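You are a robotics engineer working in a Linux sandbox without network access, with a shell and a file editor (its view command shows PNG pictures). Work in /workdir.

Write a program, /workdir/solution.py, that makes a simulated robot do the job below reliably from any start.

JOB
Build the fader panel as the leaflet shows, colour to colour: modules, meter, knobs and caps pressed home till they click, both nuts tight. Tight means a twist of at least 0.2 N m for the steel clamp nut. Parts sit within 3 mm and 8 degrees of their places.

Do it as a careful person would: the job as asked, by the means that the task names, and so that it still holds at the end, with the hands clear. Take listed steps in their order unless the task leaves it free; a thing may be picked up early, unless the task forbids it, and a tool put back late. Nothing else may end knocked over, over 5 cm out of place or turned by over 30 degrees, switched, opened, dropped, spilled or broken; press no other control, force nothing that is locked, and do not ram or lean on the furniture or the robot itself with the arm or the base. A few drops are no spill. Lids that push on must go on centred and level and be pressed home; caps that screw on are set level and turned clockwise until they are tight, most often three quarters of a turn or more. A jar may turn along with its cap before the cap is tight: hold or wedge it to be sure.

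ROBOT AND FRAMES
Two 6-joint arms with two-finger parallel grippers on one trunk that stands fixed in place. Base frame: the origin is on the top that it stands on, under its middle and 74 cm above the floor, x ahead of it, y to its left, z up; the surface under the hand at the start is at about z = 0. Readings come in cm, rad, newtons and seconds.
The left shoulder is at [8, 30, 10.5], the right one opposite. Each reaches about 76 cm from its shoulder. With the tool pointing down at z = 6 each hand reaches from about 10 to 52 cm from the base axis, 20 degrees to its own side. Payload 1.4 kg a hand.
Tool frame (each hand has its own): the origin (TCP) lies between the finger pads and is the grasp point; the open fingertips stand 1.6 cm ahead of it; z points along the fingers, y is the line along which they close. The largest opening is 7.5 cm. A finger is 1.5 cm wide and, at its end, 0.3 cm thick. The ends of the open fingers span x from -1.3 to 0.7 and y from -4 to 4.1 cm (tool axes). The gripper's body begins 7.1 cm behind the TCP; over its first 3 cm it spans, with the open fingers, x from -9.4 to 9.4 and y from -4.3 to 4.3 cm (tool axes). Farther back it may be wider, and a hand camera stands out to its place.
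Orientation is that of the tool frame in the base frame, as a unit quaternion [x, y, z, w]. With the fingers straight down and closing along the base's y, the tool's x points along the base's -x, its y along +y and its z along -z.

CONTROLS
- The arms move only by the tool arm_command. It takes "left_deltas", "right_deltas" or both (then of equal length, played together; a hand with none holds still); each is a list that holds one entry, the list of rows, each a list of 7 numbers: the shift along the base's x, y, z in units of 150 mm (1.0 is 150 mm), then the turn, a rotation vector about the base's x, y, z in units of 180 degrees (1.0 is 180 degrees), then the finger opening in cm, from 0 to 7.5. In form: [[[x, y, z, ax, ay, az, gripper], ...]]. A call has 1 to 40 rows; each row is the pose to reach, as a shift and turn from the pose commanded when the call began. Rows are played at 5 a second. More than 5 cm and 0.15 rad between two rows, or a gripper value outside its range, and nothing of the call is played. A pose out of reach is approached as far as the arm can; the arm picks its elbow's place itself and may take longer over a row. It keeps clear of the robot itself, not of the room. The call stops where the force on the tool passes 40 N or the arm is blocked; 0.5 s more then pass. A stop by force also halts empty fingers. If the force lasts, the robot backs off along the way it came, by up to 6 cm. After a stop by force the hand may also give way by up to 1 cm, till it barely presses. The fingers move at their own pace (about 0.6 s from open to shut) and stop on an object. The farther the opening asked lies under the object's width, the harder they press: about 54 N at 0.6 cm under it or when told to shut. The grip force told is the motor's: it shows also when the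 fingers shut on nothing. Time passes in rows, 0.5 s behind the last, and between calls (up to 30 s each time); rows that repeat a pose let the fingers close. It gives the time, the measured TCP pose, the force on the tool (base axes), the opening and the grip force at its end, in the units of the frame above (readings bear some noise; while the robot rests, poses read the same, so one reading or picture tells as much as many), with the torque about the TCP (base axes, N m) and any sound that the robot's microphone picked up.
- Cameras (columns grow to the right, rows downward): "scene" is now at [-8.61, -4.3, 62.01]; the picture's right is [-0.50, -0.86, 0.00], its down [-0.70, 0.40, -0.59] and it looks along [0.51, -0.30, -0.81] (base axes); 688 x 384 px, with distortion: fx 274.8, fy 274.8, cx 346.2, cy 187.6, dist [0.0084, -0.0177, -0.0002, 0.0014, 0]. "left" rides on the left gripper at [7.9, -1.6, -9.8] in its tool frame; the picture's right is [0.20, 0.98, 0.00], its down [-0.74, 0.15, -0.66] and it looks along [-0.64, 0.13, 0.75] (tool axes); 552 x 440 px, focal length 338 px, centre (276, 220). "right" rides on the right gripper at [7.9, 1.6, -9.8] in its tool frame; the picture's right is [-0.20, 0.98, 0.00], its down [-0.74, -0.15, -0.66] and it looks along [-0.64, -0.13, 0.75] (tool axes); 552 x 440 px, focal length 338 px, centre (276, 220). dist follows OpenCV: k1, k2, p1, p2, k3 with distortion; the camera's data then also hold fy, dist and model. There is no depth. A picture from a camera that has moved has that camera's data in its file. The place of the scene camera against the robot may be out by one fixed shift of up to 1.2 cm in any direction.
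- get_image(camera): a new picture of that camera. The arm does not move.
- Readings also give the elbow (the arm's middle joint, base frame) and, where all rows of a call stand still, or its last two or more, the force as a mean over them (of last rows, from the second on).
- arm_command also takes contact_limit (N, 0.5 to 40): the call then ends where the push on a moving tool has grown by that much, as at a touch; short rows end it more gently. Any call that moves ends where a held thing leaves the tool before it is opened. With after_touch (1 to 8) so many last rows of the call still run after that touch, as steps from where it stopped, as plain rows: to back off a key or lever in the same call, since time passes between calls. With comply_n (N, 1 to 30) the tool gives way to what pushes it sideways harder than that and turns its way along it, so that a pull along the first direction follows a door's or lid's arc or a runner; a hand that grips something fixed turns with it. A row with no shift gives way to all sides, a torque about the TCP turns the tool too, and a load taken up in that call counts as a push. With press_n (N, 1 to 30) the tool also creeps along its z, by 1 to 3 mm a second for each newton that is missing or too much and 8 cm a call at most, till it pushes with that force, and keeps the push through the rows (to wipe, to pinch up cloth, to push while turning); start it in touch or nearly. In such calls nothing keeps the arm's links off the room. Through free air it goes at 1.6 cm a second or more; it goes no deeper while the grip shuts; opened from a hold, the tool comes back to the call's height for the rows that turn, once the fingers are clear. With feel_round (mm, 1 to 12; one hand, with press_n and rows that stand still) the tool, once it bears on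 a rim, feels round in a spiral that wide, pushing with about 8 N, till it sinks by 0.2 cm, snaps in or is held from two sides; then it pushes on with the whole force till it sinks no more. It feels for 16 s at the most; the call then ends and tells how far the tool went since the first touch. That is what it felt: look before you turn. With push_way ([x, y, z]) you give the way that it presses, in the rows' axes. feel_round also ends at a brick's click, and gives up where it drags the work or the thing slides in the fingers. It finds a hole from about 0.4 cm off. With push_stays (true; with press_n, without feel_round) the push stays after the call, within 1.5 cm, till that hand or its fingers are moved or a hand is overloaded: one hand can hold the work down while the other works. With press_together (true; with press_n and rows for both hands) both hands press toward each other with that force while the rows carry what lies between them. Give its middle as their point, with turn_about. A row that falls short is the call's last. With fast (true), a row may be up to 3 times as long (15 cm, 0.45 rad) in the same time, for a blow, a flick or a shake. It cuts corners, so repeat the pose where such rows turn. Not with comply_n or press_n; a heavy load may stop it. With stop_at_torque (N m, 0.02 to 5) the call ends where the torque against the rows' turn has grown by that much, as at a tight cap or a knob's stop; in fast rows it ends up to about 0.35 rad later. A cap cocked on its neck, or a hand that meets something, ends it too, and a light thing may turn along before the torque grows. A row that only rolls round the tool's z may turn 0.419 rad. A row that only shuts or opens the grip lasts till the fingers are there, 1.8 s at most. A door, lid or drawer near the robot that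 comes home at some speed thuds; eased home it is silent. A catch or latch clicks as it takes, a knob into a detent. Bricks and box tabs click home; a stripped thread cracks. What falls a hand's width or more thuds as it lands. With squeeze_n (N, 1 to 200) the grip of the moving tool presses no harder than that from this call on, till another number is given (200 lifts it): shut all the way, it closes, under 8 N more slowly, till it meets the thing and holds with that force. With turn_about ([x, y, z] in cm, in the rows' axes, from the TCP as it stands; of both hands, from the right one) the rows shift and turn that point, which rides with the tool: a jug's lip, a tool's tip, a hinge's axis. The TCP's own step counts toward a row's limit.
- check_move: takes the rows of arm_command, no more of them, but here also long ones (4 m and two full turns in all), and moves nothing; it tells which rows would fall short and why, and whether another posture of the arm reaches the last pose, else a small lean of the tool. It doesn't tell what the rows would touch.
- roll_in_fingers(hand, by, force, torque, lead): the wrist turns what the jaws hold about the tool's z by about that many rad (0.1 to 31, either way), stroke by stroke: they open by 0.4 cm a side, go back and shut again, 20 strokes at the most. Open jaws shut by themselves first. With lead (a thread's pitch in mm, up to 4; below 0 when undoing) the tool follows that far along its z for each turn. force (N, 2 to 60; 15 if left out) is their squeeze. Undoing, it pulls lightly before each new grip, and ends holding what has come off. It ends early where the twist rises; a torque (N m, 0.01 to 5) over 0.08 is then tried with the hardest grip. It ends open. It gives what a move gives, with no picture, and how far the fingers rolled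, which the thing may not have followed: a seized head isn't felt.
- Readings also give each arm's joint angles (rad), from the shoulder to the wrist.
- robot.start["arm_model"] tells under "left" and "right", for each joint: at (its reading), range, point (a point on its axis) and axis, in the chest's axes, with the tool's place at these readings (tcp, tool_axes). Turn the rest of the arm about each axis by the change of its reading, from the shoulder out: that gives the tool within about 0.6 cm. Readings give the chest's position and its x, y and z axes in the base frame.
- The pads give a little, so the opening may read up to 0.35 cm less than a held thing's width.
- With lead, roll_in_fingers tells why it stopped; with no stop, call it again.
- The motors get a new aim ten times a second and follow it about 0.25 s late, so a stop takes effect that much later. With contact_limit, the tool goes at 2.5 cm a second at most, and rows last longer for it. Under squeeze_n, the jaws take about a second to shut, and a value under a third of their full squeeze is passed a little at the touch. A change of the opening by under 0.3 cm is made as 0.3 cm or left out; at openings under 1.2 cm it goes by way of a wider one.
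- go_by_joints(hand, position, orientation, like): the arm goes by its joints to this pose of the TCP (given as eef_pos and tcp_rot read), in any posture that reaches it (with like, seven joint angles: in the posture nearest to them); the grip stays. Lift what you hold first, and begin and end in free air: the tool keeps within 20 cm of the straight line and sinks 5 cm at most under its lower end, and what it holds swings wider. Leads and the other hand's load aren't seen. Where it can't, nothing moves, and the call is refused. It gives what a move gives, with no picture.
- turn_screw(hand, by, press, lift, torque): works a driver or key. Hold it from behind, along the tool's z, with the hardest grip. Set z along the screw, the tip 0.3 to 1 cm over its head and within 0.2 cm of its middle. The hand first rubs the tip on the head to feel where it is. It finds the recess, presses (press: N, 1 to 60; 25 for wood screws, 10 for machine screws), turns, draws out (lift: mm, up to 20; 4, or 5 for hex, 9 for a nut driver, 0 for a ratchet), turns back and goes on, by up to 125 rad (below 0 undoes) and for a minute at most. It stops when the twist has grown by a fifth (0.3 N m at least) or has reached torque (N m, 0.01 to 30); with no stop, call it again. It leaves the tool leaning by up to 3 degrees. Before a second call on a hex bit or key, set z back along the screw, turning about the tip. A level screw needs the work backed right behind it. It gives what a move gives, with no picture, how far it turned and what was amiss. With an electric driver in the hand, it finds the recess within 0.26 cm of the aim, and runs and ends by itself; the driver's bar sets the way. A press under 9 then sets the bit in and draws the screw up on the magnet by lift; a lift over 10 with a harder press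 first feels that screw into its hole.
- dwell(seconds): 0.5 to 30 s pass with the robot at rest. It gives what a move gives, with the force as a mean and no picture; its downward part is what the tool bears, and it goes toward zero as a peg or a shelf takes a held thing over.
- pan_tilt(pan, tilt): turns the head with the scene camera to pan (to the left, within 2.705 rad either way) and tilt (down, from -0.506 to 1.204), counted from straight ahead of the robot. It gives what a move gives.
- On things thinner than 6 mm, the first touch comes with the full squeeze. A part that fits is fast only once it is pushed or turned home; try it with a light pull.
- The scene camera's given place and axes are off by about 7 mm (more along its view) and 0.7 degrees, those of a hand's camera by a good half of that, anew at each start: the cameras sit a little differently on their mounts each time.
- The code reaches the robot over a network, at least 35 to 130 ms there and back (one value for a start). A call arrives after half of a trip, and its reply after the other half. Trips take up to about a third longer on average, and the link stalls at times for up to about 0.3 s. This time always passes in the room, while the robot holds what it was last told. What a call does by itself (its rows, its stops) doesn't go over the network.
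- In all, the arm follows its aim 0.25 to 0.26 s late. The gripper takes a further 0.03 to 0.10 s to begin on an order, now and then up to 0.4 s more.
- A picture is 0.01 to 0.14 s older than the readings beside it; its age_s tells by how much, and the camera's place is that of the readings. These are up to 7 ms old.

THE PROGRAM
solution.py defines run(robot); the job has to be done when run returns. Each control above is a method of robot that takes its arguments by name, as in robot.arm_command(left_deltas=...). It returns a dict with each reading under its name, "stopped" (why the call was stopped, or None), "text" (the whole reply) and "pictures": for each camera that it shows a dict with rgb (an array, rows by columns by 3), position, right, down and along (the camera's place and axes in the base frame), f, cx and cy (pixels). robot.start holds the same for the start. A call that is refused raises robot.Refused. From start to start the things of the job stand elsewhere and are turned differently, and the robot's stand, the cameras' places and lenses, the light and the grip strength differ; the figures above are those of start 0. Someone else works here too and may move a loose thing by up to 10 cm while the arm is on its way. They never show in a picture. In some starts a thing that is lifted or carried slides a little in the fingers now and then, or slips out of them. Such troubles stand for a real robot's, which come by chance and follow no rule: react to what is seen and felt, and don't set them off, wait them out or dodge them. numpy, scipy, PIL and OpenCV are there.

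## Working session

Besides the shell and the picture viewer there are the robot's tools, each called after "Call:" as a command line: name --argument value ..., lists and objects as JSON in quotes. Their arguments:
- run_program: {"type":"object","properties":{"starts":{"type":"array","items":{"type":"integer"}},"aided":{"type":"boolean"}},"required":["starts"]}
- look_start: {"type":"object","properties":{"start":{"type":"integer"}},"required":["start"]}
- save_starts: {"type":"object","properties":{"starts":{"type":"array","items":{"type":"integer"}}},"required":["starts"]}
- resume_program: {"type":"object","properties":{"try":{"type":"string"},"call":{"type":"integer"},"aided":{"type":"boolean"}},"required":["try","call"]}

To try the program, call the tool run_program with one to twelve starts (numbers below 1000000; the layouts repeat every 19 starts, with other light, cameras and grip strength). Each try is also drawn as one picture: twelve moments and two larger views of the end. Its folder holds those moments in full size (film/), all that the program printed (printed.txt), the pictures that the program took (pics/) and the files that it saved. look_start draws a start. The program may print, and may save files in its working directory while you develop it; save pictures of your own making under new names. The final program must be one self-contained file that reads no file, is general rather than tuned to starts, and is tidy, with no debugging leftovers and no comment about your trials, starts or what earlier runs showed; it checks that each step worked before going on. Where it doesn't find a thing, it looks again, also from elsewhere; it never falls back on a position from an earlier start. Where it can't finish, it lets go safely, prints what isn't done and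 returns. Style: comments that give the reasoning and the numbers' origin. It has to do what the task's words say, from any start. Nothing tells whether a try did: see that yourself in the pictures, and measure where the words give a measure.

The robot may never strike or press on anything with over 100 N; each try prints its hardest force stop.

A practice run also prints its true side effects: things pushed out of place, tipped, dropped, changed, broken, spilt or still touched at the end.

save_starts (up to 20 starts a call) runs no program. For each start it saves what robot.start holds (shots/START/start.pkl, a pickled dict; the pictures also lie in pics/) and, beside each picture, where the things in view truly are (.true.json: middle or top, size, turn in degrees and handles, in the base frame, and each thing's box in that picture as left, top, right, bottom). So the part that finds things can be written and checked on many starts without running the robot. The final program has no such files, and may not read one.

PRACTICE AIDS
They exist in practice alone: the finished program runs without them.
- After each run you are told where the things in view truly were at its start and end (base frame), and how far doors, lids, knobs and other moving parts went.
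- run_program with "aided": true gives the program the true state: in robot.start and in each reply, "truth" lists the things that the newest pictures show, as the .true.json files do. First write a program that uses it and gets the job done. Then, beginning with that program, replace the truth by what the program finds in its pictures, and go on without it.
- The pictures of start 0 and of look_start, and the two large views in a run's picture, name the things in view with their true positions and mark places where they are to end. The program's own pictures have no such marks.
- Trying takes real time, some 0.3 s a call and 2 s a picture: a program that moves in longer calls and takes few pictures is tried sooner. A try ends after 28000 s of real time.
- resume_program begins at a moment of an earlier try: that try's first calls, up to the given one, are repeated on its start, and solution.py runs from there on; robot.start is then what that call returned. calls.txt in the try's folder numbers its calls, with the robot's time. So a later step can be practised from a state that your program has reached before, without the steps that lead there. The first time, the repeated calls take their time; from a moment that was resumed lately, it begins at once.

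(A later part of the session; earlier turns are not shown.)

```bash
cd /workdir && cat src/j_job.py
```

```text
from i_hands import *

# ---------------------------------------------------------------------------
# Putting the parts in.
# ---------------------------------------------------------------------------


class Fitter(Hands):
    # Where a part is aimed at each try, in units of its play: later tries search round the best guess.
    SEARCH = [np.zeros(3)] * 4 + [(1 + k / 8) * rotation(2.4 * k * EZ)[0] for k in range(12)]
    PRESSES = (13, 20, 27, 33)  # N: push fits take up to about 25, and a call stops at 40

    def aim(self, arm, T):
        """Brings the load just above T, by the pictures. Returns its height over it."""
        load, kind = arm.load, arm.load.thing.kind
        reach = np.abs(kind.feet).max(axis=0) + 1e-6
        # A small part may lean a little, which leaves the last corrections to the wrist with its shorter lever.
        twist = np.minimum(np.array([0.1 / reach[1], 0.1 / reach[0], 0.7 * kind.play / reach.max()]),
                           (2.0 if kind.small else 1.3) * DEG)
        for attempt in range(8):
            self.watch(arm)
            if not load.firm:
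                raise Trouble(f"the {load.thing} has shifted in the fingers")
            point = load.hold[:3, 3]
            height = (arm.tool @ load.hold)[2, 3] - T[2, 3]
            landing = arm.model.tool(arm.lowered(arm.here, point, height)) @ load.hold
            miss = max(np.linalg.norm((apply(landing, kind.feet) - apply(T, kind.feet))[:, :2], axis=1).max() / kind.play,
                       np.abs(gap(T, landing)[3:5] / twist[:2]).max() / 1.8)
            say('  aim', round(miss, 1), round(height, 2), gap(T, landing)[:2], gap(T, landing)[3:] / DEG)  # DEV
            # The joints stick and slip by about a millimetre, so the wish for precision is eased by and by.
            if 0.1 < height < 1.0 and miss < 1 + 0.15 * attempt or attempt == 7:
                return height
            q = arm.reaches(T @ inverse(load.hold), 0.015)
            if q is None:
                raise Trouble(f"the {load.thing} sits too badly in the fingers")
            goal = arm.model.tool(arm.lowered(q, point, -np.clip(height, 0.45, 0.65)))
            if np.linalg.norm(gap(arm.tool, goal)[:3]) > 1.0:
                self.glide(arm, goal)
            arm.settle(goal, (0.8 * kind.play, 0.8 * kind.play, 0.3), twist, point, tries=4)

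    def gauge(self, arm):
        """The picture and pose of a load that bears on something, and the height of its highest foot."""
        drift = arm.model.drift
        picture = self.watch(arm, pressing=True)
        T, arm.model.drift = arm.tool @ arm.load.hold, drift
        return picture, T, apply(T, arm.load.thing.kind.feet)[:, 2].max()

    def push(self, arm, T, force):
        """Pushes the load, which is about at T, straight down."""
        q = arm.model.readings(T @ inverse(arm.load.hold))
        arm.command([arm.pushing(arm.here if q is None else q, arm.load.hold[:3, 3], force)], free=False)

    def enter(self, arm, brim, height):
        """Lowers the load on its recess or post. False if it stays on top."""
        load, kind = arm.load, arm.load.thing.kind
        # Commanded 7 mm past the brim, the arm presses with about 5 N if the part doesn't go in.
        arm.follow([arm.lowered(arm.here, load.hold[:3, 3], share * (height + 0.7)) for share in (0.5, 1)], free=False)
        picture, T, top = self.gauge(arm)
        say(' ## dip', kind.name, gap(brim, T)[:3], round(top - kind.brim, 2), gap(brim, T)[3:] / DEG, arm.force, round(load.farther, 2))  # DEV
        if kind.small and top > kind.brim - 0.25 and np.linalg.norm(gap(brim, T)[:2]) < 2 * kind.play:
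            self.push(arm, brim, 12)
            picture, T, top = self.gauge(arm)
            say(' ## firm', kind.name, gap(brim, T)[:3], round(top - kind.brim, 2), gap(brim, T)[3:] / DEG, arm.force)  # DEV
        if top < kind.brim - 0.25:
            return True
        if kind.small and picture.anchored:
            load.touches(picture, T, kind.brim)
        return False

    def slide_home(self, arm, target, clicks):
        """Takes a load that has entered all the way down. False if it sticks or doesn't click."""
        load, kind = arm.load, arm.load.thing.kind
        end = shifted(target, THREAD * EZ) if kind is NUT else target
        if kind not in CAPS:
            arm.follow(arm.line(shifted(end, -0.15 * EZ) @ inverse(load.hold), 0.6) or [arm.here], free=False)
            self.push(arm, end, 4)
            _, T, top = self.gauge(arm)
            say(' ## slid', kind.name, gap(end, T)[:3], round(top - end[2, 3], 2), gap(end, T)[3:] / DEG, arm.force)  # DEV
            # The catch of a push fit begins 2 mm above its seat.
            if top > end[2, 3] + {BAR: 0.3, NUT: 0.45}.get(kind, 0.6):
                return False
            if kind is NUT and top < end[2, 3] - 0.33:
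                # Only when it is upside down does it slide past the start of the thread.
                self.rise(arm, self.HOVER)
                load.turn_over()
                raise Trouble("the nut is upside down")
        if kind not in (BAR, NUT):
            for force in self.PRESSES:
                if arm.clicks == clicks and not arm.reply["stopped"]:
                    self.push(arm, target, force)
                    say('  press', force, arm.force)  # DEV
            if not arm.aim_known:
                arm.relax()
            self.push(arm, target, 1)
            picture, T, top = self.gauge(arm)
            say(' ## home', kind.name, arm.hand, gap(target, T)[:3], round(top - kind.seat, 2), gap(target, T)[3:] / DEG, 'cam', picture.camera[:3, :3].T @ gap(target, T)[:3], round(load.farther, 2))  # DEV
            if arm.clicks == clicks or top > kind.seat + 0.35:
                return False
            if kind.small and picture.anchored:
                load.touches(picture, T, kind.seat)
                self.farther.setdefault((arm.hand, kind), []).append(load.farther)
        return True

    def put_in(self, arm, target):
        load = arm.load
        thing, kind = load.thing, load.thing.kind
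        brim = shifted(target, (kind.brim - kind.seat) * EZ)
        self.travel(arm, raised(arm, arm.model.readings(brim @ inverse(load.hold)), 1.6))
        obstacles, stuck = self.planner.obstacles(), 0
        for offset in self.SEARCH:
            height = self.aim(arm, shifted(brim, kind.play * offset))
            if stuck == 3 or not obstacles.admit(shifted(target, 0.3 * EZ) @ inverse(load.hold), arm.opening + 0.4, 0):
                break
            above, clicks = arm.lowered(arm.here, load.hold[:3, 3], height - 0.55), arm.clicks
            if not self.enter(arm, brim, height):
                arm.follow([above], free=False)
            elif self.slide_home(arm, target, clicks) or not self.draw_out(arm, above):
                self.let_go(arm, load.width + RELEASE)
                return self.confirm(arm, thing, shifted(target, THREAD * EZ) if kind is NUT else target)
            else:
                stuck += 1
        raise Trouble(f"the {thing} doesn't go in")

    def draw_out(self, arm, above):
        """Takes the load back up. False if it stays at its seat against that pull: then a click went unheard."""
        kind = arm.load.thing.kind
        arm.follow(arm.line(arm.model.tool(above), 0.6) or [above], free=False)
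        return kind in (BAR, NUT) or self.gauge(arm)[2] > kind.seat + 0.2

    def confirm(self, arm, thing, target):
        """Checks that a part has stayed in its place after the fingers have left."""
        bench = self.bench
        for again in (False, True):
            if again:
                arm = self.view(apply(target, thing.kind.mark), [picture])
            picture = self.look(arm)
            T = inverse(picture.camera) @ target
            fit = best_fit(picture, thing.shape, T, spread(T, (0.05, 0.05, 0.2), 1.0 * DEG), bench.screens(picture), tries=2)
            miss = gap(target, picture.camera @ fit.T)
            say(' confirm', thing, round(fit.support, 2), fit.count, miss[:3], miss[3:] / DEG)  # DEV
            if fit.support > 0.4 and np.abs(miss[:3]).max() < 0.35:
                bench.seat(thing, target)
                return thing
        bench.leads.append((apply(target, thing.kind.middle), thing.colour or thing.kind))
        raise Trouble(f"the {thing} hasn't stayed in its place")


# ---------------------------------------------------------------------------
# The nuts.
# ---------------------------------------------------------------------------

THREAD = 0.6  # a nut slides down its stud until it is this far above the bar
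PITCH = 0.1  # and then sinks by this much with each turn


class Screwing:
    """A nut on its stud, and the stroke with which an arm turns it: tool poses, clockwise round its axis."""

    STEPS = 48  # to a full turn
    PAD = np.array([0.05, 0, 1.0])  # the point between the pads that is on the nut's axis
    WIDE = 4.6  # the opening that clears the nut on the quick way back
    # N m as read. The joints' friction adds up to 0.1 to the 0.2 that is asked for; the grip slips at 0.8.
    SNUG, TIGHT = 0.28, 0.48

    def __init__(self, job, nut, arm):
        self.job, self.nut, self.heights, self.turns = job, nut, [THREAD], 0.0
        self.seat = pose((*nut.pose[:2, 3], NUT.seat), nut.pose[:3, :3])
        obstacles, best = job.planner.obstacles(nut), -np.inf
        for other, pitch in itertools.product(job.arms, PITCHES[2:-2]):
            R = turned(tool_pose(np.zeros(3), 0, pitch)[:3, :3], self.STEPS)[::-1]
            # The fingertips pass 4 mm over the bar.
            poses = pose(self.seat[:3, 3] + 0.88 * EZ - R @ self.PAD, R)
            readings = other.model.rough_readings(poses)
            good = other.chain.leeway(readings) > 0.07
            good[good] = [obstacles.room(other, q, self.WIDE) > 0.1 for q in readings[good]]
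            runs = np.cumprod([np.roll(good, -k) for k in range(self.STEPS)], axis=0).sum(axis=0)
            merit = runs.max() - abs(pitch) / (4 * DEG) + 4 * (other is arm)
            if runs.max() > 4 and merit > best:
                best, self.arm, self.poses = merit, other, np.roll(poses, -np.argmax(runs), axis=0)[:runs.max()]
        if best == -np.inf:
            raise Trouble("there is no room to turn the nut")
        say(' ring', self.arm.hand, len(self.poses), round(np.degrees(np.arccos(-self.poses[0][2, 2]))))  # DEV

    @property
    def height(self):
        """Over the bar. One picture tells it to a millimetre, so the last five are carried on by the turns."""
        return float(np.median(self.heights[-5:]))

    def path(self, steps, depth=0.0):
        """The readings at these steps of the stroke, which may be fractions."""
        # The last picture's correction holds for one roll of the hand only.
        self.arm.model.drift = np.eye(4)
        poses = [pose(self.seat[:3, 3]) @ turn(-2 * np.pi * step / self.STEPS * EZ)
                 @ shifted(self.poses[0], -self.seat[:3, 3] - depth * EZ) for step in steps]
        return [self.arm.chain.within(self.arm.model.readings(T), 0.04) for T in poses]

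    def take_hold(self, force):
        """Brings the open fingers to the stroke's beginning, measures the nut's height and grips it."""
        arm, job = self.arm, self.job
        if np.linalg.norm(apply(arm.tool, self.PAD) - self.seat[:3, 3] - EZ) > 1.5:
            q = self.path([0])[0]
            job.travel(arm, raised(arm, q, job.HOVER), self.WIDE)
            arm.follow([raised(arm, q, height) for height in (2.4, 1.8, 1.2, 0.6)] + [q])
            job.verify(arm)
        else:
            arm.set_grip(self.WIDE)
            step = np.argmax(np.einsum("nij,ij->n", self.poses[:, :3, :3], arm.tool[:3, :3]))
            arm.follow(self.path(np.linspace(step, 0, step // 3 + 2)[1:]), free=False, fast=True)
            job.verify(arm)
            arm.rest()
        picture = job.look(arm)
        T = inverse(picture.camera) @ self.nut.pose
        fit = best_fit(picture, self.nut.shape, T, spread(T, (0.04, 0.04, 0.25), 1 * DEG), tries=2)
        if fit.support > 0.5 and picture.anchored:
            self.heights.append((picture.camera @ fit.T)[2, 3] - NUT.seat)
        say('  nut', round(fit.support, 2), round(self.heights[-1], 2), round(self.height, 2), apply(arm.model.mount @ fit.T, (0, 0, 0.75)))  # DEV
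        job.bench.seat(self.nut, shifted(self.seat, max(self.height, 0) * EZ))
        arm.settle(self.poses[0], (0.3, 0.3, 0.2), 4 * DEG, self.PAD, tries=2)
        arm.set_grip(0, squeeze_n=force)
        if abs(arm.opening - 2.45) > 0.35:
            raise Trouble("the fingers aren't on the nut")

    def turn(self, first, last, depth=0.0, **options):
        """Turns the gripped nut from one step to another. Returns the clockwise twist that it then bears."""
        arm = self.arm
        rows = int(np.ceil(abs(last - first) / (3 if options.get("fast") else 1)))
        arm.follow(self.path(np.linspace(first, last, rows + 1)[1:], depth), free=False, **options)
        say('  turn', round(last, 1), arm.reply[arm.hand + '_wrist_torque'], arm.force, arm.opening)  # DEV
        self.job.verify(arm)
        turns = (last - first) / self.STEPS
        self.heights, self.turns = [height - PITCH * turns for height in self.heights], self.turns + turns
        return arm.reply[arm.hand + "_wrist_torque"][2]

    def run_down(self):
        """Spins the nut to two turns above the bar with a light grip, which slips before it can strain the thread."""
        for _ in range(9 * self.STEPS // len(self.poses)):
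            # Once the thread has taken, the count of turns is a second guard against going too far.
            if self.height < 0.25 or self.height < 0.42 and self.turns > 4.4:
                return
            self.take_hold(12)
            # While the thread has yet to take, the nut is turned slowly and pushed down with about 3 N.
            starting = self.height > THREAD - 0.06
            self.turns = min(self.turns, 1.0) if starting else self.turns
            self.turn(0, len(self.poses) - 1, 0.15 * (self.height > THREAD - 0.1), fast=not starting)
        raise Trouble("the nut doesn't go down")

    def tighten(self, limit):
        """Turns the nut with the hardest grip, in steps that get shorter as the twist grows, until it bears limit."""
        for _ in range(6 * self.STEPS // len(self.poses)):
            self.take_hold(200)
            at, step = 0.0, 0.5
            while at + step <= len(self.poses) - 1:
                twist, at = self.turn(at, at + step), at + step
                if twist >= limit:
                    if self.height > 0.32:
                        raise Trouble("the nut jams above the bar")
                    self.heights = [0.0] * 5
                    return
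                step = 0.5 if twist > 0.3 else 1 if twist > 0.14 else min(2 * step, 4)
        raise Trouble("the nut doesn't get tight")

    def screw(self, limit=None):
        """Runs the nut down and, given a twist, tightens it; then the hand leaves."""
        for left in (3, 2, 1, 0):
            try:
                self.run_down()
                if limit:
                    self.tighten(limit)
                return
            except Trouble as trouble:
                say('TROUBLE', trouble)  # DEV
                if not left:
                    raise
            finally:
                self.job.let_go(self.arm, self.WIDE)


# ---------------------------------------------------------------------------
# The job.
# ---------------------------------------------------------------------------


class Job(Fitter):
    def __init__(self, robot):
        super().__init__(robot)
        self.done, self.nuts, self.tight = set(), [], False

    def install(self, kind, colour, home):
        """Fetches a part and puts it in; one that lies badly is first laid down better. False if that fails."""
        troubles = 0
        for _ in range(12):
            try:
                arm = self.take(kind, colour, home)
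                target = self.planner.way_home(arm, home) if arm.load.origin.direct and arm.load.firm else None
                if target is None:
                    self.lay_down(arm, home)
                    continue
                thing = self.put_in(arm, target)
            except Trouble as trouble:
                say('TROUBLE', trouble)  # DEV
                self.free_hands(home)
                troubles += 1
                if troubles == 5:
                    break
                continue
            if kind is NUT:
                self.nuts.append(Screwing(self, thing, arm))
                self.robot.snapshot(self, 'screw')  # DEV
                self.nuts[-1].screw(Screwing.SNUG if len(self.nuts) == 2 else None)
            return True
        return False

    def work(self):
        if self.bench is None:  # DEV
            self.survey()
        for step in STEPS:
            # A part that fails gets another turn after the others of its step.
            for part in step * 2:
                kind, colour, x, y = part
                if part not in self.done:
                    self.robot.snapshot(self, f'{colour} {kind.name}')  # DEV
                    if self.install(kind, colour, self.bench.console @ flat_pose(x, y, kind.seat)):
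                        self.done.add(part)
            if not self.done.issuperset(step):
                raise Trouble("the leaflet's next step can't be begun")
            if len(self.nuts) == 2 and not self.tight:
                # Only now that both are down: one nut alone would lever the bar up over the modules' edge.
                for nut in self.nuts:
                    nut.screw(Screwing.TIGHT)
                self.tight = True

    def withdraw(self):
        """Leaves both hands empty and clear of the work."""
        if self.bench:
            self.free_hands(self.bench.console)
            for arm in self.arms * 2:
                if not arm.parked:
                    with contextlib.suppress(Trouble):
                        self.park(arm)

    def undone(self):
        names = [f"{colour or ''} {kind.name}".strip() for step in STEPS for kind, colour, *place in step
                 if (kind, colour, *place) not in self.done]
        return names + ["tightening the nuts"] * (not self.tight)


def run(robot):
    job = Job(robot)
    try:
        job.work()
    except (Trouble, robot.Refused) as trouble:
        print("Stopped:", trouble)
    finally:
        job.withdraw()
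    print("Not done: " + ", ".join(job.undone()) if job.undone() else "The panel is built.")
```

```bash
cd /workdir && cat src/h_look.py
```

```text
from g_grasp import *
from base import say  # DEV

# ---------------------------------------------------------------------------
# Getting about and looking round.
# ---------------------------------------------------------------------------


class Trouble(Exception):
    """A step went wrong in a way that a new try may mend."""


class Load:
    """A thing in the fingers. hold is its pose in the tool's frame, and origin the move that took it.

    One camera tells its distance only by its size, to a millimetre or two; farther is the
    correction along the line of sight that contacts at known heights have shown.
    """

    def __init__(self, thing, hold, origin, farther):
        self.thing, self.origin, self.width, self.farther = thing, origin, origin.width, farther
        # The pads centre it and turn its nearest axis along the way they close.
        across = hold[1, :3]
        k = np.argmax(np.abs(across))
        R = hold[:3, :3] if thing.kind.turns == 24 and k < 2 else (
            rotation(np.cross(hold[:3, k] * np.sign(across[k]), EY)) @ hold[:3, :3])
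        self.point = min((grip[0] for grip in thing.kind.grips), key=lambda p: np.linalg.norm(apply(hold, p)))
        self.hold = pose(apply(hold, self.point) * (1, 0, 1) - R @ self.point, R)
        self.gripped = self.seen = self.hold
        self.expect(self.hold, (0.25, 0.04, 0.15), (0.7, 2.5, 0.7))
        self.clearest = 0.8  # the best support that its fits have had

    def scatter_of(self, hold, shift, degrees):
        return spread(pose(apply(hold, self.point)), shift, np.array(degrees) * DEG)

    def expect(self, hold, shift, degrees):
        self.usual, self.scatter = hold, self.scatter_of(hold, shift, degrees)

    @property
    def points(self):
        return apply(self.hold, self.thing.kind.points)

    @property
    def firm(self):
        """Whether it still sits between the pads about as it was gripped."""
        slid = (apply(self.hold, self.point) - apply(self.gripped, self.point))[2]
        return slid < 0.45 and angle_between(self.hold[:3, 2], self.gripped[:3, 2]) < 15 * DEG

    def see(self, picture, mount, pressing):
        """Measures the hold. False if the thing isn't seen in the fingers."""
        back, first = inverse(mount), self.seen is self.gripped
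        sight = unit(apply(back @ self.seen, self.point))

        def fitted(hold, scatter, tries):
            return best_fit(picture, self.thing.shape, back @ hold, carried(back, scatter), (), tries, self.clearest - 0.1)

        def moved(fit):
            # Only a shift across the view counts: a thing's apparent size changes with the light.
            return np.linalg.norm(np.cross(apply(fit.T, self.point), sight)) > (0.35 if first else 0.14)

        # Edges in the background may lead a search astray, so the last hold is followed up as well.
        kept = Fit(picture, self.thing.shape, back @ self.usual, carried(back, self.scatter), (), back @ self.seen, False)
        fit = plain = max(kept, fitted(self.usual, self.scatter, 2), key=lambda f: f.support * f.count)
        if moved(fit) or fit.support < self.clearest - 0.1:
            # One camera can't tell a slide from a shift across its view, but things slide downwards.
            down = unit(-(picture.camera @ back)[2, :3] * (1, 0, 1))
            scatter = self.scatter_of(self.seen, (0.08 + 0.07 * first, 0.04, 0.08), (1, 3, 1))
            scatter[:3, :3] += 0.25 * np.outer(down, down)
            slid = fitted(shifted(self.seen, 0.3 * down), scatter, 5)
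            if moved(slid) and slid.support > fit.support + (-0.05 if moved(fit) else 0.1):
                fit = slid
        # A touch may have swung it about the line between the pads. But while it is
        # pressed into its place, that place hides some of its edges.
        pivot, least = pose(apply(self.seen, self.point)), (10 if self.thing.kind.small else 2) * DEG
        for angle in (0, 20, -20, 40, -40, 60, -60, 80, -80):
            if fit.support < self.clearest - (0.45 if pressing else 0.3):
                hold = pivot @ turn(angle * DEG * EY) @ inverse(pivot) @ self.seen
                swung = fitted(hold, self.scatter_of(hold, (0.4, 0.05, 0.3), (2, 9, 2)), 2)
                if swung.support > fit.support + 0.13 and angle_between(swung.T[:3, 2], plain.T[:3, 2]) > least:
                    fit = swung
        self.support = fit.support  # DEV
        if fit.support < (0.5 if moved(fit) else 0.4):
            return False
        self.seen, self.clearest = mount @ fit.T, max(self.clearest, fit.support)
        self.hold = mount @ shifted(fit.T, self.farther * sight)
        if fit is not plain:
            self.expect(self.seen, (0.15, 0.04, 0.12), (0.7, 2.5, 0.7))
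            say('   refit', round(plain.support, 2))  # DEV
        return True

    def turn_over(self):
        """Notes that a nut is the other way up than was thought."""
        self.gripped = self.seen = self.hold = self.hold @ NUT_OVER
        self.expect(self.hold, (0.15, 0.04, 0.15), (0.7, 2.5, 0.7))

    def touches(self, picture, T, height):
        """Learns from a picture that showed it at T while it bore on something of known height."""
        sight = unit(apply(T, self.point) - picture.camera[:3, 3])
        self.farther = float(np.clip(self.farther + 0.8 * (height - T[2, 3]) / sight[2], -0.3, 0.3))


class Scout:
    """Both arms, the bench, and all that it takes to know where things are."""

    # Half a module's length round each thing may be in the way after someone has moved it,
    # so long ways keep above the tallest of them.
    CLUTTER = box_solid((-100, -150, 0), (150, 150, MAT + 4.2))

    def __init__(self, robot):
        self.robot = robot
        self.arms = [Arm(robot, hand) for hand in ("left", "right")]
        self.random = np.random.default_rng(0)
        self.bench, self.planner, self.views = None, None, {}
        self.shunned = []  # places of parts for which no way was found

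    # -- Moving ---------------------------------------------------------------

    def surroundings(self, arm):
        """The solids in an arm's way, and those that it keeps out of on long ways."""
        other = next(a for a in self.arms if a is not arm)
        studs = box_solid((-10.2, -17.2, 0), (10.2, 11.2, STUD_TOP)).moved(self.bench.console)
        return self.bench.room + self.bench.solids() + arm_solids(other), [self.CLUTTER, studs]

    def obstacles(self, arm):
        return Obstacles(sum(self.surroundings(arm), []))

    def verify(self, arm):
        """Raises Trouble if the last move was stopped or the load has gone."""
        if arm.load and arm.opening < arm.load.width - 0.6:
            self.lose(arm)
        if arm.reply["stopped"]:
            raise Trouble(f"the {arm.hand} arm was stopped: {arm.reply['stopped']}")

    def lose(self, arm):
        thing, arm.load = arm.load.thing, None
        below = arm.tool[:3, 3] * (1, 1, 0) + MAT * EZ
        if min(solid.clearance(below + EZ) for solid in self.bench.frame.solids) < 2:
            below[2] = PANEL
        self.bench.last_seen[thing.kind, thing.colour] = below
        self.bench.leads.append((below, thing.colour or thing.kind))
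        raise Trouble(f"the {thing} has left the fingers")

    def travel(self, arm, q, opening=None):
        """Takes an arm to joint readings by a free way, after the other one has made room."""
        for other in self.arms:
            if other is not arm and not other.parked:
                self.park(other)
        self.drive(arm, q, arm.grip if opening is None else opening)

    def drive(self, arm, q, opening):
        # A way that was barred is tried again higher up.
        for least in (0, 2, 4):
            legs = plan_way(arm, q, opening, *self.surroundings(arm), least)
            if legs is None:
                raise Trouble(f"no free way for the {arm.hand} arm")
            arm.parked = False
            if opening > arm.opening and legs[0] and guard_room(arm.chain, arm.here, opening) < 2:
                # There is no room to open the fingers before the hand has risen.
                arm.cruise(legs[:1])
                self.verify(arm)
                legs = legs[1:]
            arm.grip = opening
            arm.cruise(legs)
            self.verify(arm)
            if np.abs(arm.q - q).max() < 0.07:
                return
            say('  fell short', arm.q - q)  # DEV
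        raise Trouble(f"the {arm.hand} arm doesn't get there")

    def glide(self, arm, *goals, free=True):
        """Moves the tool along straight lines, the last at 2 cm a second: it may end in a touch."""
        path, origin = [], arm.tool
        for goal in goals:
            part, origin = arm.line(goal, 0.45 if goal is goals[-1] else 1.5, origin), goal
            if part is None:
                raise Trouble(f"beyond the {arm.hand} arm's reach")
            path += part
        arm.follow(path, free=free)
        self.verify(arm)

    def rise(self, arm, height, way=EZ):
        arm.follow([raised(arm, arm.here, h, way) for h in np.linspace(0, height, int(height) + 2)[1:]])
        self.verify(arm)

    def park(self, arm):
        """Folds an arm high on its own side, as far out as the wall allows."""
        outward, obstacles = np.sign(arm.chain.foot[1]) * arm.chain.sign[0], self.obstacles(arm)
        for heading in (50, 35, 20, 5):
            q = np.array([outward * heading * DEG, -0.11, 1.87, 1.38, np.pi / 2, 0])
            if obstacles.room(arm, q, OPEN) >= 3:
                break
        self.drive(arm, q, arm.grip)
        arm.parked = True

    # -- Taking pictures ------------------------------------------------------

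    def look(self, arm, pressing=False):
        """A picture of the hand's camera, placed by the console where that is in view."""
        model, bench = arm.model, self.bench
        model.drift = np.eye(4)
        picture = arm.picture()
        if arm.load:
            picture.shows_load = arm.load.see(picture, model.mount, pressing)
            picture.blockers += [s.moved(inverse(model.mount) @ arm.load.hold) for s in arm.load.thing.shape.solids]
        T, covariance = model.prior(picture.state, bench.console)
        if pressing:
            # The joints give behind their encoders.
            covariance = covariance + spread(inverse(model.mount), 0.35, 1.0 * DEG)
        screens = [solid.moved(inverse(picture.camera)) for thing in bench.loose() for solid in thing.solids]
        fit = best_fit(picture, bench.built, T, covariance, screens, tries=6 if len(model.sightings) < 8 else 2)
        sound = not pressing and fit.support > 0.6
        if fit.support < 0.62 and fit.count > 100 and len(model.sightings) >= 8:
            # Now and then the joints come to rest a centimetre off their readings.
            wide = best_fit(picture, bench.built, T, covariance + spread(inverse(model.mount), 0.7, 1.3 * DEG), screens, tries=3)
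            if wide.support > fit.support + 0.12:
                fit, sound = wide, False
                say('   wide')  # DEV
        picture.anchored = fit.support > (0.6 if len(model.sightings) < 8 else 0.5) and fit.count > 60
        if picture.anchored:
            miss = gap(picture.camera @ inverse(model.mount), bench.console @ inverse(model.mount @ fit.T))  # DEV
            say('   look', arm.hand, round(fit.support, 2), fit.count, round(fit.strain, 1), miss[:3], miss[3:] / DEG, *(('load', round(arm.load.support, 2), apply(arm.load.hold, arm.load.point), gap(arm.load.usual, arm.load.hold)[3:] / DEG) if arm.load else ()))  # DEV
            if sound and (fit.strain < 7 or len(model.sightings) < 12):
                model.learn(picture.state, bench.console, fit)
            picture.camera = bench.console @ inverse(fit.T)
            model.drift = picture.camera @ inverse(arm.tool @ model.mount)
        else:  # DEV
            say('   look', arm.hand, 'free', round(fit.support, 2), fit.count, *(('load', round(arm.load.support, 2), apply(arm.load.hold, arm.load.point), gap(arm.load.usual, arm.load.hold)[3:] / DEG) if arm.load else ()))  # DEV
        return picture

    def study(self, arm):
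        picture = self.look(arm)
        self.bench.notice(picture)
        return picture

    def locate_console(self):
        """Finds the console with the scene camera, turning the head if it has to."""
        data, (pan, tilt) = self.robot.start["pictures"]["scene"], self.robot.start["head pan, tilt"]
        for turn_by in (0, 0, 0.4, -0.4, 0.8):
            picture = Picture(data)
            console = find_console(picture)
            if console is not None:
                self.bench = Bench(console, find_leaflet(picture, console))
                self.planner = Planner(self.bench, self.arms)
                return
            self.robot.pan_tilt(pan=pan + turn_by, tilt=tilt)
            data = self.robot.get_image(camera="scene")["pictures"]["scene"]
        raise Trouble("the console isn't in sight")

    def aimed_at(self, arm, point, distances, count):
        """Random readings with which the camera looks at a point from such a distance; the sight lines."""
        yaw, tilt, distance = self.random.uniform((-np.pi, -0.25, distances[0]), (np.pi, 0.5, distances[1]), (count, 3)).T
        R = Rotation.from_euler("ZY", np.c_[yaw, -tilt]).as_matrix() @ DOWN
        sight = R @ arm.model.mount[:3, 2] * distance[:, None]
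        q = arm.model.rough_readings(pose(point - sight - R @ arm.model.mount[:3, 3], R))
        good = arm.chain.leeway(q) > 0.07
        return q[good], sight[good]

    def see_fingers(self, arm):
        """The fingers show how the camera sits on the hand."""
        picture = arm.picture()
        picture.blockers = []
        fit = best_fit(picture, finger_shape(arm.hand, arm.opening), *arm.model.prior(None, np.eye(4)))
        say('   fingers', arm.opening, round(fit.support, 2))  # DEV
        if fit.support > 0.5:
            arm.model.learn(None, np.eye(4), fit)

    def calibrate(self, arm):
        """Looks at the console from the postures that tell most about the arm's errors."""
        console, model, obstacles = self.bench.console, arm.model, self.obstacles(arm)
        self.see_fingers(arm)
        views = []
        for distances in ((19, 30), (25, 45)):
            if len(views) < 30:
                readings, sights = self.aimed_at(arm, apply(console, (0, -2, DECK)), distances, 300)
                views += [(q, np.linalg.norm(sight)) for q, sight in zip(readings[:70], sights)
                          if obstacles.room(arm, q, OPEN) > 1.5]

        def gain(view):
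            q, distance = view
            _, J, scatter = model.expect((q, np.sign(q - arm.q)), console)
            learnt = np.linalg.slogdet(np.eye(6) + np.linalg.solve(scatter * (distance / 20) ** 2, J @ model.covariance @ J.T))[1]
            # The first view is a plain one that shows the whole console.
            return learnt - (3 * abs(q[5]) + abs(distance - 27) if not done else 0)

        done = 0
        for _ in range(min(12, len(views))):
            q, _ = views.pop(int(np.argmax([gain(view) for view in views])))
            try:
                self.travel(arm, q, (OPEN, 5, 3, 1.8, OPEN)[done])
            except Trouble:
                continue
            if self.look(arm).anchored:
                model.drift, done = np.eye(4), done + 1
                if done == 5:
                    say('calibrated', arm.hand, gap(model.design, model.mount)[:3], model.value[:6] / DEG, model.value[6:9])  # DEV
                    return
                if done > 1:
                    self.see_fingers(arm)
        raise Trouble(f"the {arm.hand} camera doesn't find the console")

    def overviews(self, arm):
        """Postures high over the table, each with the cells of the bench's grid that it shows well."""
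        if arm not in self.views:
            cells, obstacles, lens = self.bench.cells, self.obstacles(arm), arm.picture()
            screens, views = self.bench.room[2:] + self.bench.frame.solids, []
            # The hand points down, more or less, at any heading and roll.
            for q in self.random.uniform([-1.8, -0.4, 0.8, 0.9, 1.0, -1.95], [1.8, 0.7, 2.1, 1.48, 2.15, 1.95], (1200, 6)):
                T = arm.model.tool(q)
                if len(views) < 350 and 9 < T[2, 3] < 30 and T[2, 2] < -0.6 and obstacles.room(arm, q, OPEN) > 2:
                    lens.camera = T @ arm.model.mount
                    sight = cells - lens.camera[:3, 3]
                    distance = np.linalg.norm(sight, axis=1)
                    shown = (distance < 43) & (-sight[:, 2] > 0.6 * distance) & lens.inside(lens.pixel(cells), 18)
                    shown[shown] = lens.shows(cells[shown], screens, 0.5)
                    views.append((q, shown))
            self.views[arm] = views
        return self.views[arm]

    def sweep(self, arm, interest, least, until=lambda: False):
        """Takes the overviews that show most of the interesting cells, whose interest then fades."""
        views = self.overviews(arm)
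        for _ in range(10):
            worth = [interest @ shown - 2 * np.abs(q - arm.q).max() for q, shown in views]
            q, shown = views[int(np.argmax(worth))]
            if until() or (interest * (interest > 0.2)) @ shown < least:
                return
            del views[int(np.argmax(worth))]
            try:
                self.travel(arm, q, OPEN)
            except Trouble:
                continue
            self.study(arm)
            interest[shown] *= 0.1

    def survey(self):
        self.locate_console()
        bench = self.bench
        for arm in self.arms:
            self.park(arm)
        # Parts are laid out on the board and round it.
        interest = 1.0 * bench.over((-34, 24, -51, 52), bench.cells)
        for arm in self.arms:
            self.calibrate(arm)
            # Each arm's errors tell a little about where the robot truly stands against the console.
            base = sum(a.model.value[Calibration.FOOT][:2] for a in self.arms) * 0.4
            bench.room = room_solids(bench.console, bench.leaflet, flat_pose(*base, 0))
            share = np.where(bench.cells[:, 1] * arm.chain.foot[1] > 0, 1, 0.15 if arm is self.arms[0] else 1)
            mine = interest * share
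            self.sweep(arm, mine, 5)
            interest = mine / share
        say('survey', [(str(t), t.middle.round(1).tolist(), round(t.doubt, 2)) for t in bench.things])  # DEV

    def inspect(self, point, earlier=()):
        return self.study(self.view(point, earlier))

    def view(self, point, earlier=()):
        """Brings a camera near a point, on another side than the earlier pictures were. Returns its arm."""
        options = []
        for arm in self.arms:
            readings, sights = self.aimed_at(arm, point, (16, 34), 600)
            costs = 0.25 * np.linalg.norm(sights, axis=1) + 0.3 * np.abs(readings - arm.q).max(axis=1) + arm.parked
            costs += 15 * arm.chain.overbend(readings)
            for picture in earlier:
                costs += 6 * np.maximum(unit(sights) @ unit(point - picture.camera[:3, 3]) - 0.6, 0)
            options += [(cost, arm, q, sight) for cost, q, sight in zip(costs, readings, sights)]
        screens = Obstacles(self.bench.room[1:] + [s for s in self.bench.solids() if s.clearance(point) > 0.7])
        obstacles = {arm: self.obstacles(arm) for arm in self.arms}
        for _, arm, q, sight in sorted(options, key=lambda option: option[0])[:200]:
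            line = point + 0.5 * EZ - np.linspace(0.05, 0.8, 25)[:, None] * sight
            if screens.clearance(line) > 0.3 and obstacles[arm].room(arm, q, OPEN) > 0.5:
                self.travel(arm, q, OPEN)
                return arm
        raise Trouble("no view of that place")

    def find(self, kind, colour, home):
        """A loose part of this kind. One that couldn't be taken is only chosen again if there is no other."""
        bench = self.bench

        def known():
            return [thing for thing in bench.all_of(kind, colour) if not thing.seated
                    and all(np.linalg.norm(thing.middle - point) > 2 for point in self.shunned)]

        bench.missed, tried = (kind, colour, home), []
        for round_ in range(3):
            if not known():
                self.follow_signs(kind, colour, known, tried)
            if not known():
                self.comb(None if round_ else bench.last_seen.get((kind, colour)), known)
                self.shunned = self.shunned if known() else []
        self.follow_signs(kind, colour, known, tried)
        bench.missed = None
        if not known():
            raise Trouble(f"the {colour + ' ' if colour else ''}{kind.name} is nowhere to be seen")
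        return known()[0]

    def follow_signs(self, kind, colour, until, tried):
        """Looks closely, from up to three sides, at the places where there are signs of a part."""
        bench, last = self.bench, self.bench.last_seen.get((kind, colour))

        def earlier(point):
            return [picture for place, picture in tried if np.linalg.norm(point - place) < 3]

        for _ in range(12):
            # A cap of that colour may have been taken for another kind.
            signs = [(t.middle, t.views) for t in bench.loose() if t.kind in CAPS and t.colour == colour
                     and kind in CAPS and (not t.sure or t.doubt > 0.3 or len(bench.all_of(t.kind, colour)) > 1)]
            signs = [(point, []) for point, what in bench.leads[::-1] if what in (kind, colour or kind)
                     and all(np.linalg.norm((point - t.middle)[:2]) > 2 for t in bench.loose())] + signs
            signs = [sign for sign in signs if len(earlier(sign[0])) < 3]
            if until() or not signs:
                return
            point, views = min(signs, key=lambda sign: len(earlier(sign[0])) + (
                0 if last is None else min(1.5, np.linalg.norm(sign[0] - last) / 10)))
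            say(' inspect', point)  # DEV
            try:
                tried.append((point, self.inspect(point, views + [picture for picture in earlier(point) if picture])))
            except Trouble:
                tried += [(point, None)] * 2

    def comb(self, last, until):
        """Looks all over the bench, or round the place where a part was last seen."""
        cells = self.bench.cells
        # Who moves a thing leaves it within 10 cm.
        interest = np.ones(len(cells)) if last is None else 3.0 * (np.linalg.norm((cells - last)[:, :2], axis=1) < 14)
        say(' sweep', last)  # DEV
        middle = np.average(cells, axis=0, weights=interest + 1e-9)
        for arm in sorted(self.arms, key=lambda a: np.linalg.norm(middle - a.chain.foot)):
            self.sweep(arm, interest, 4, until)
```

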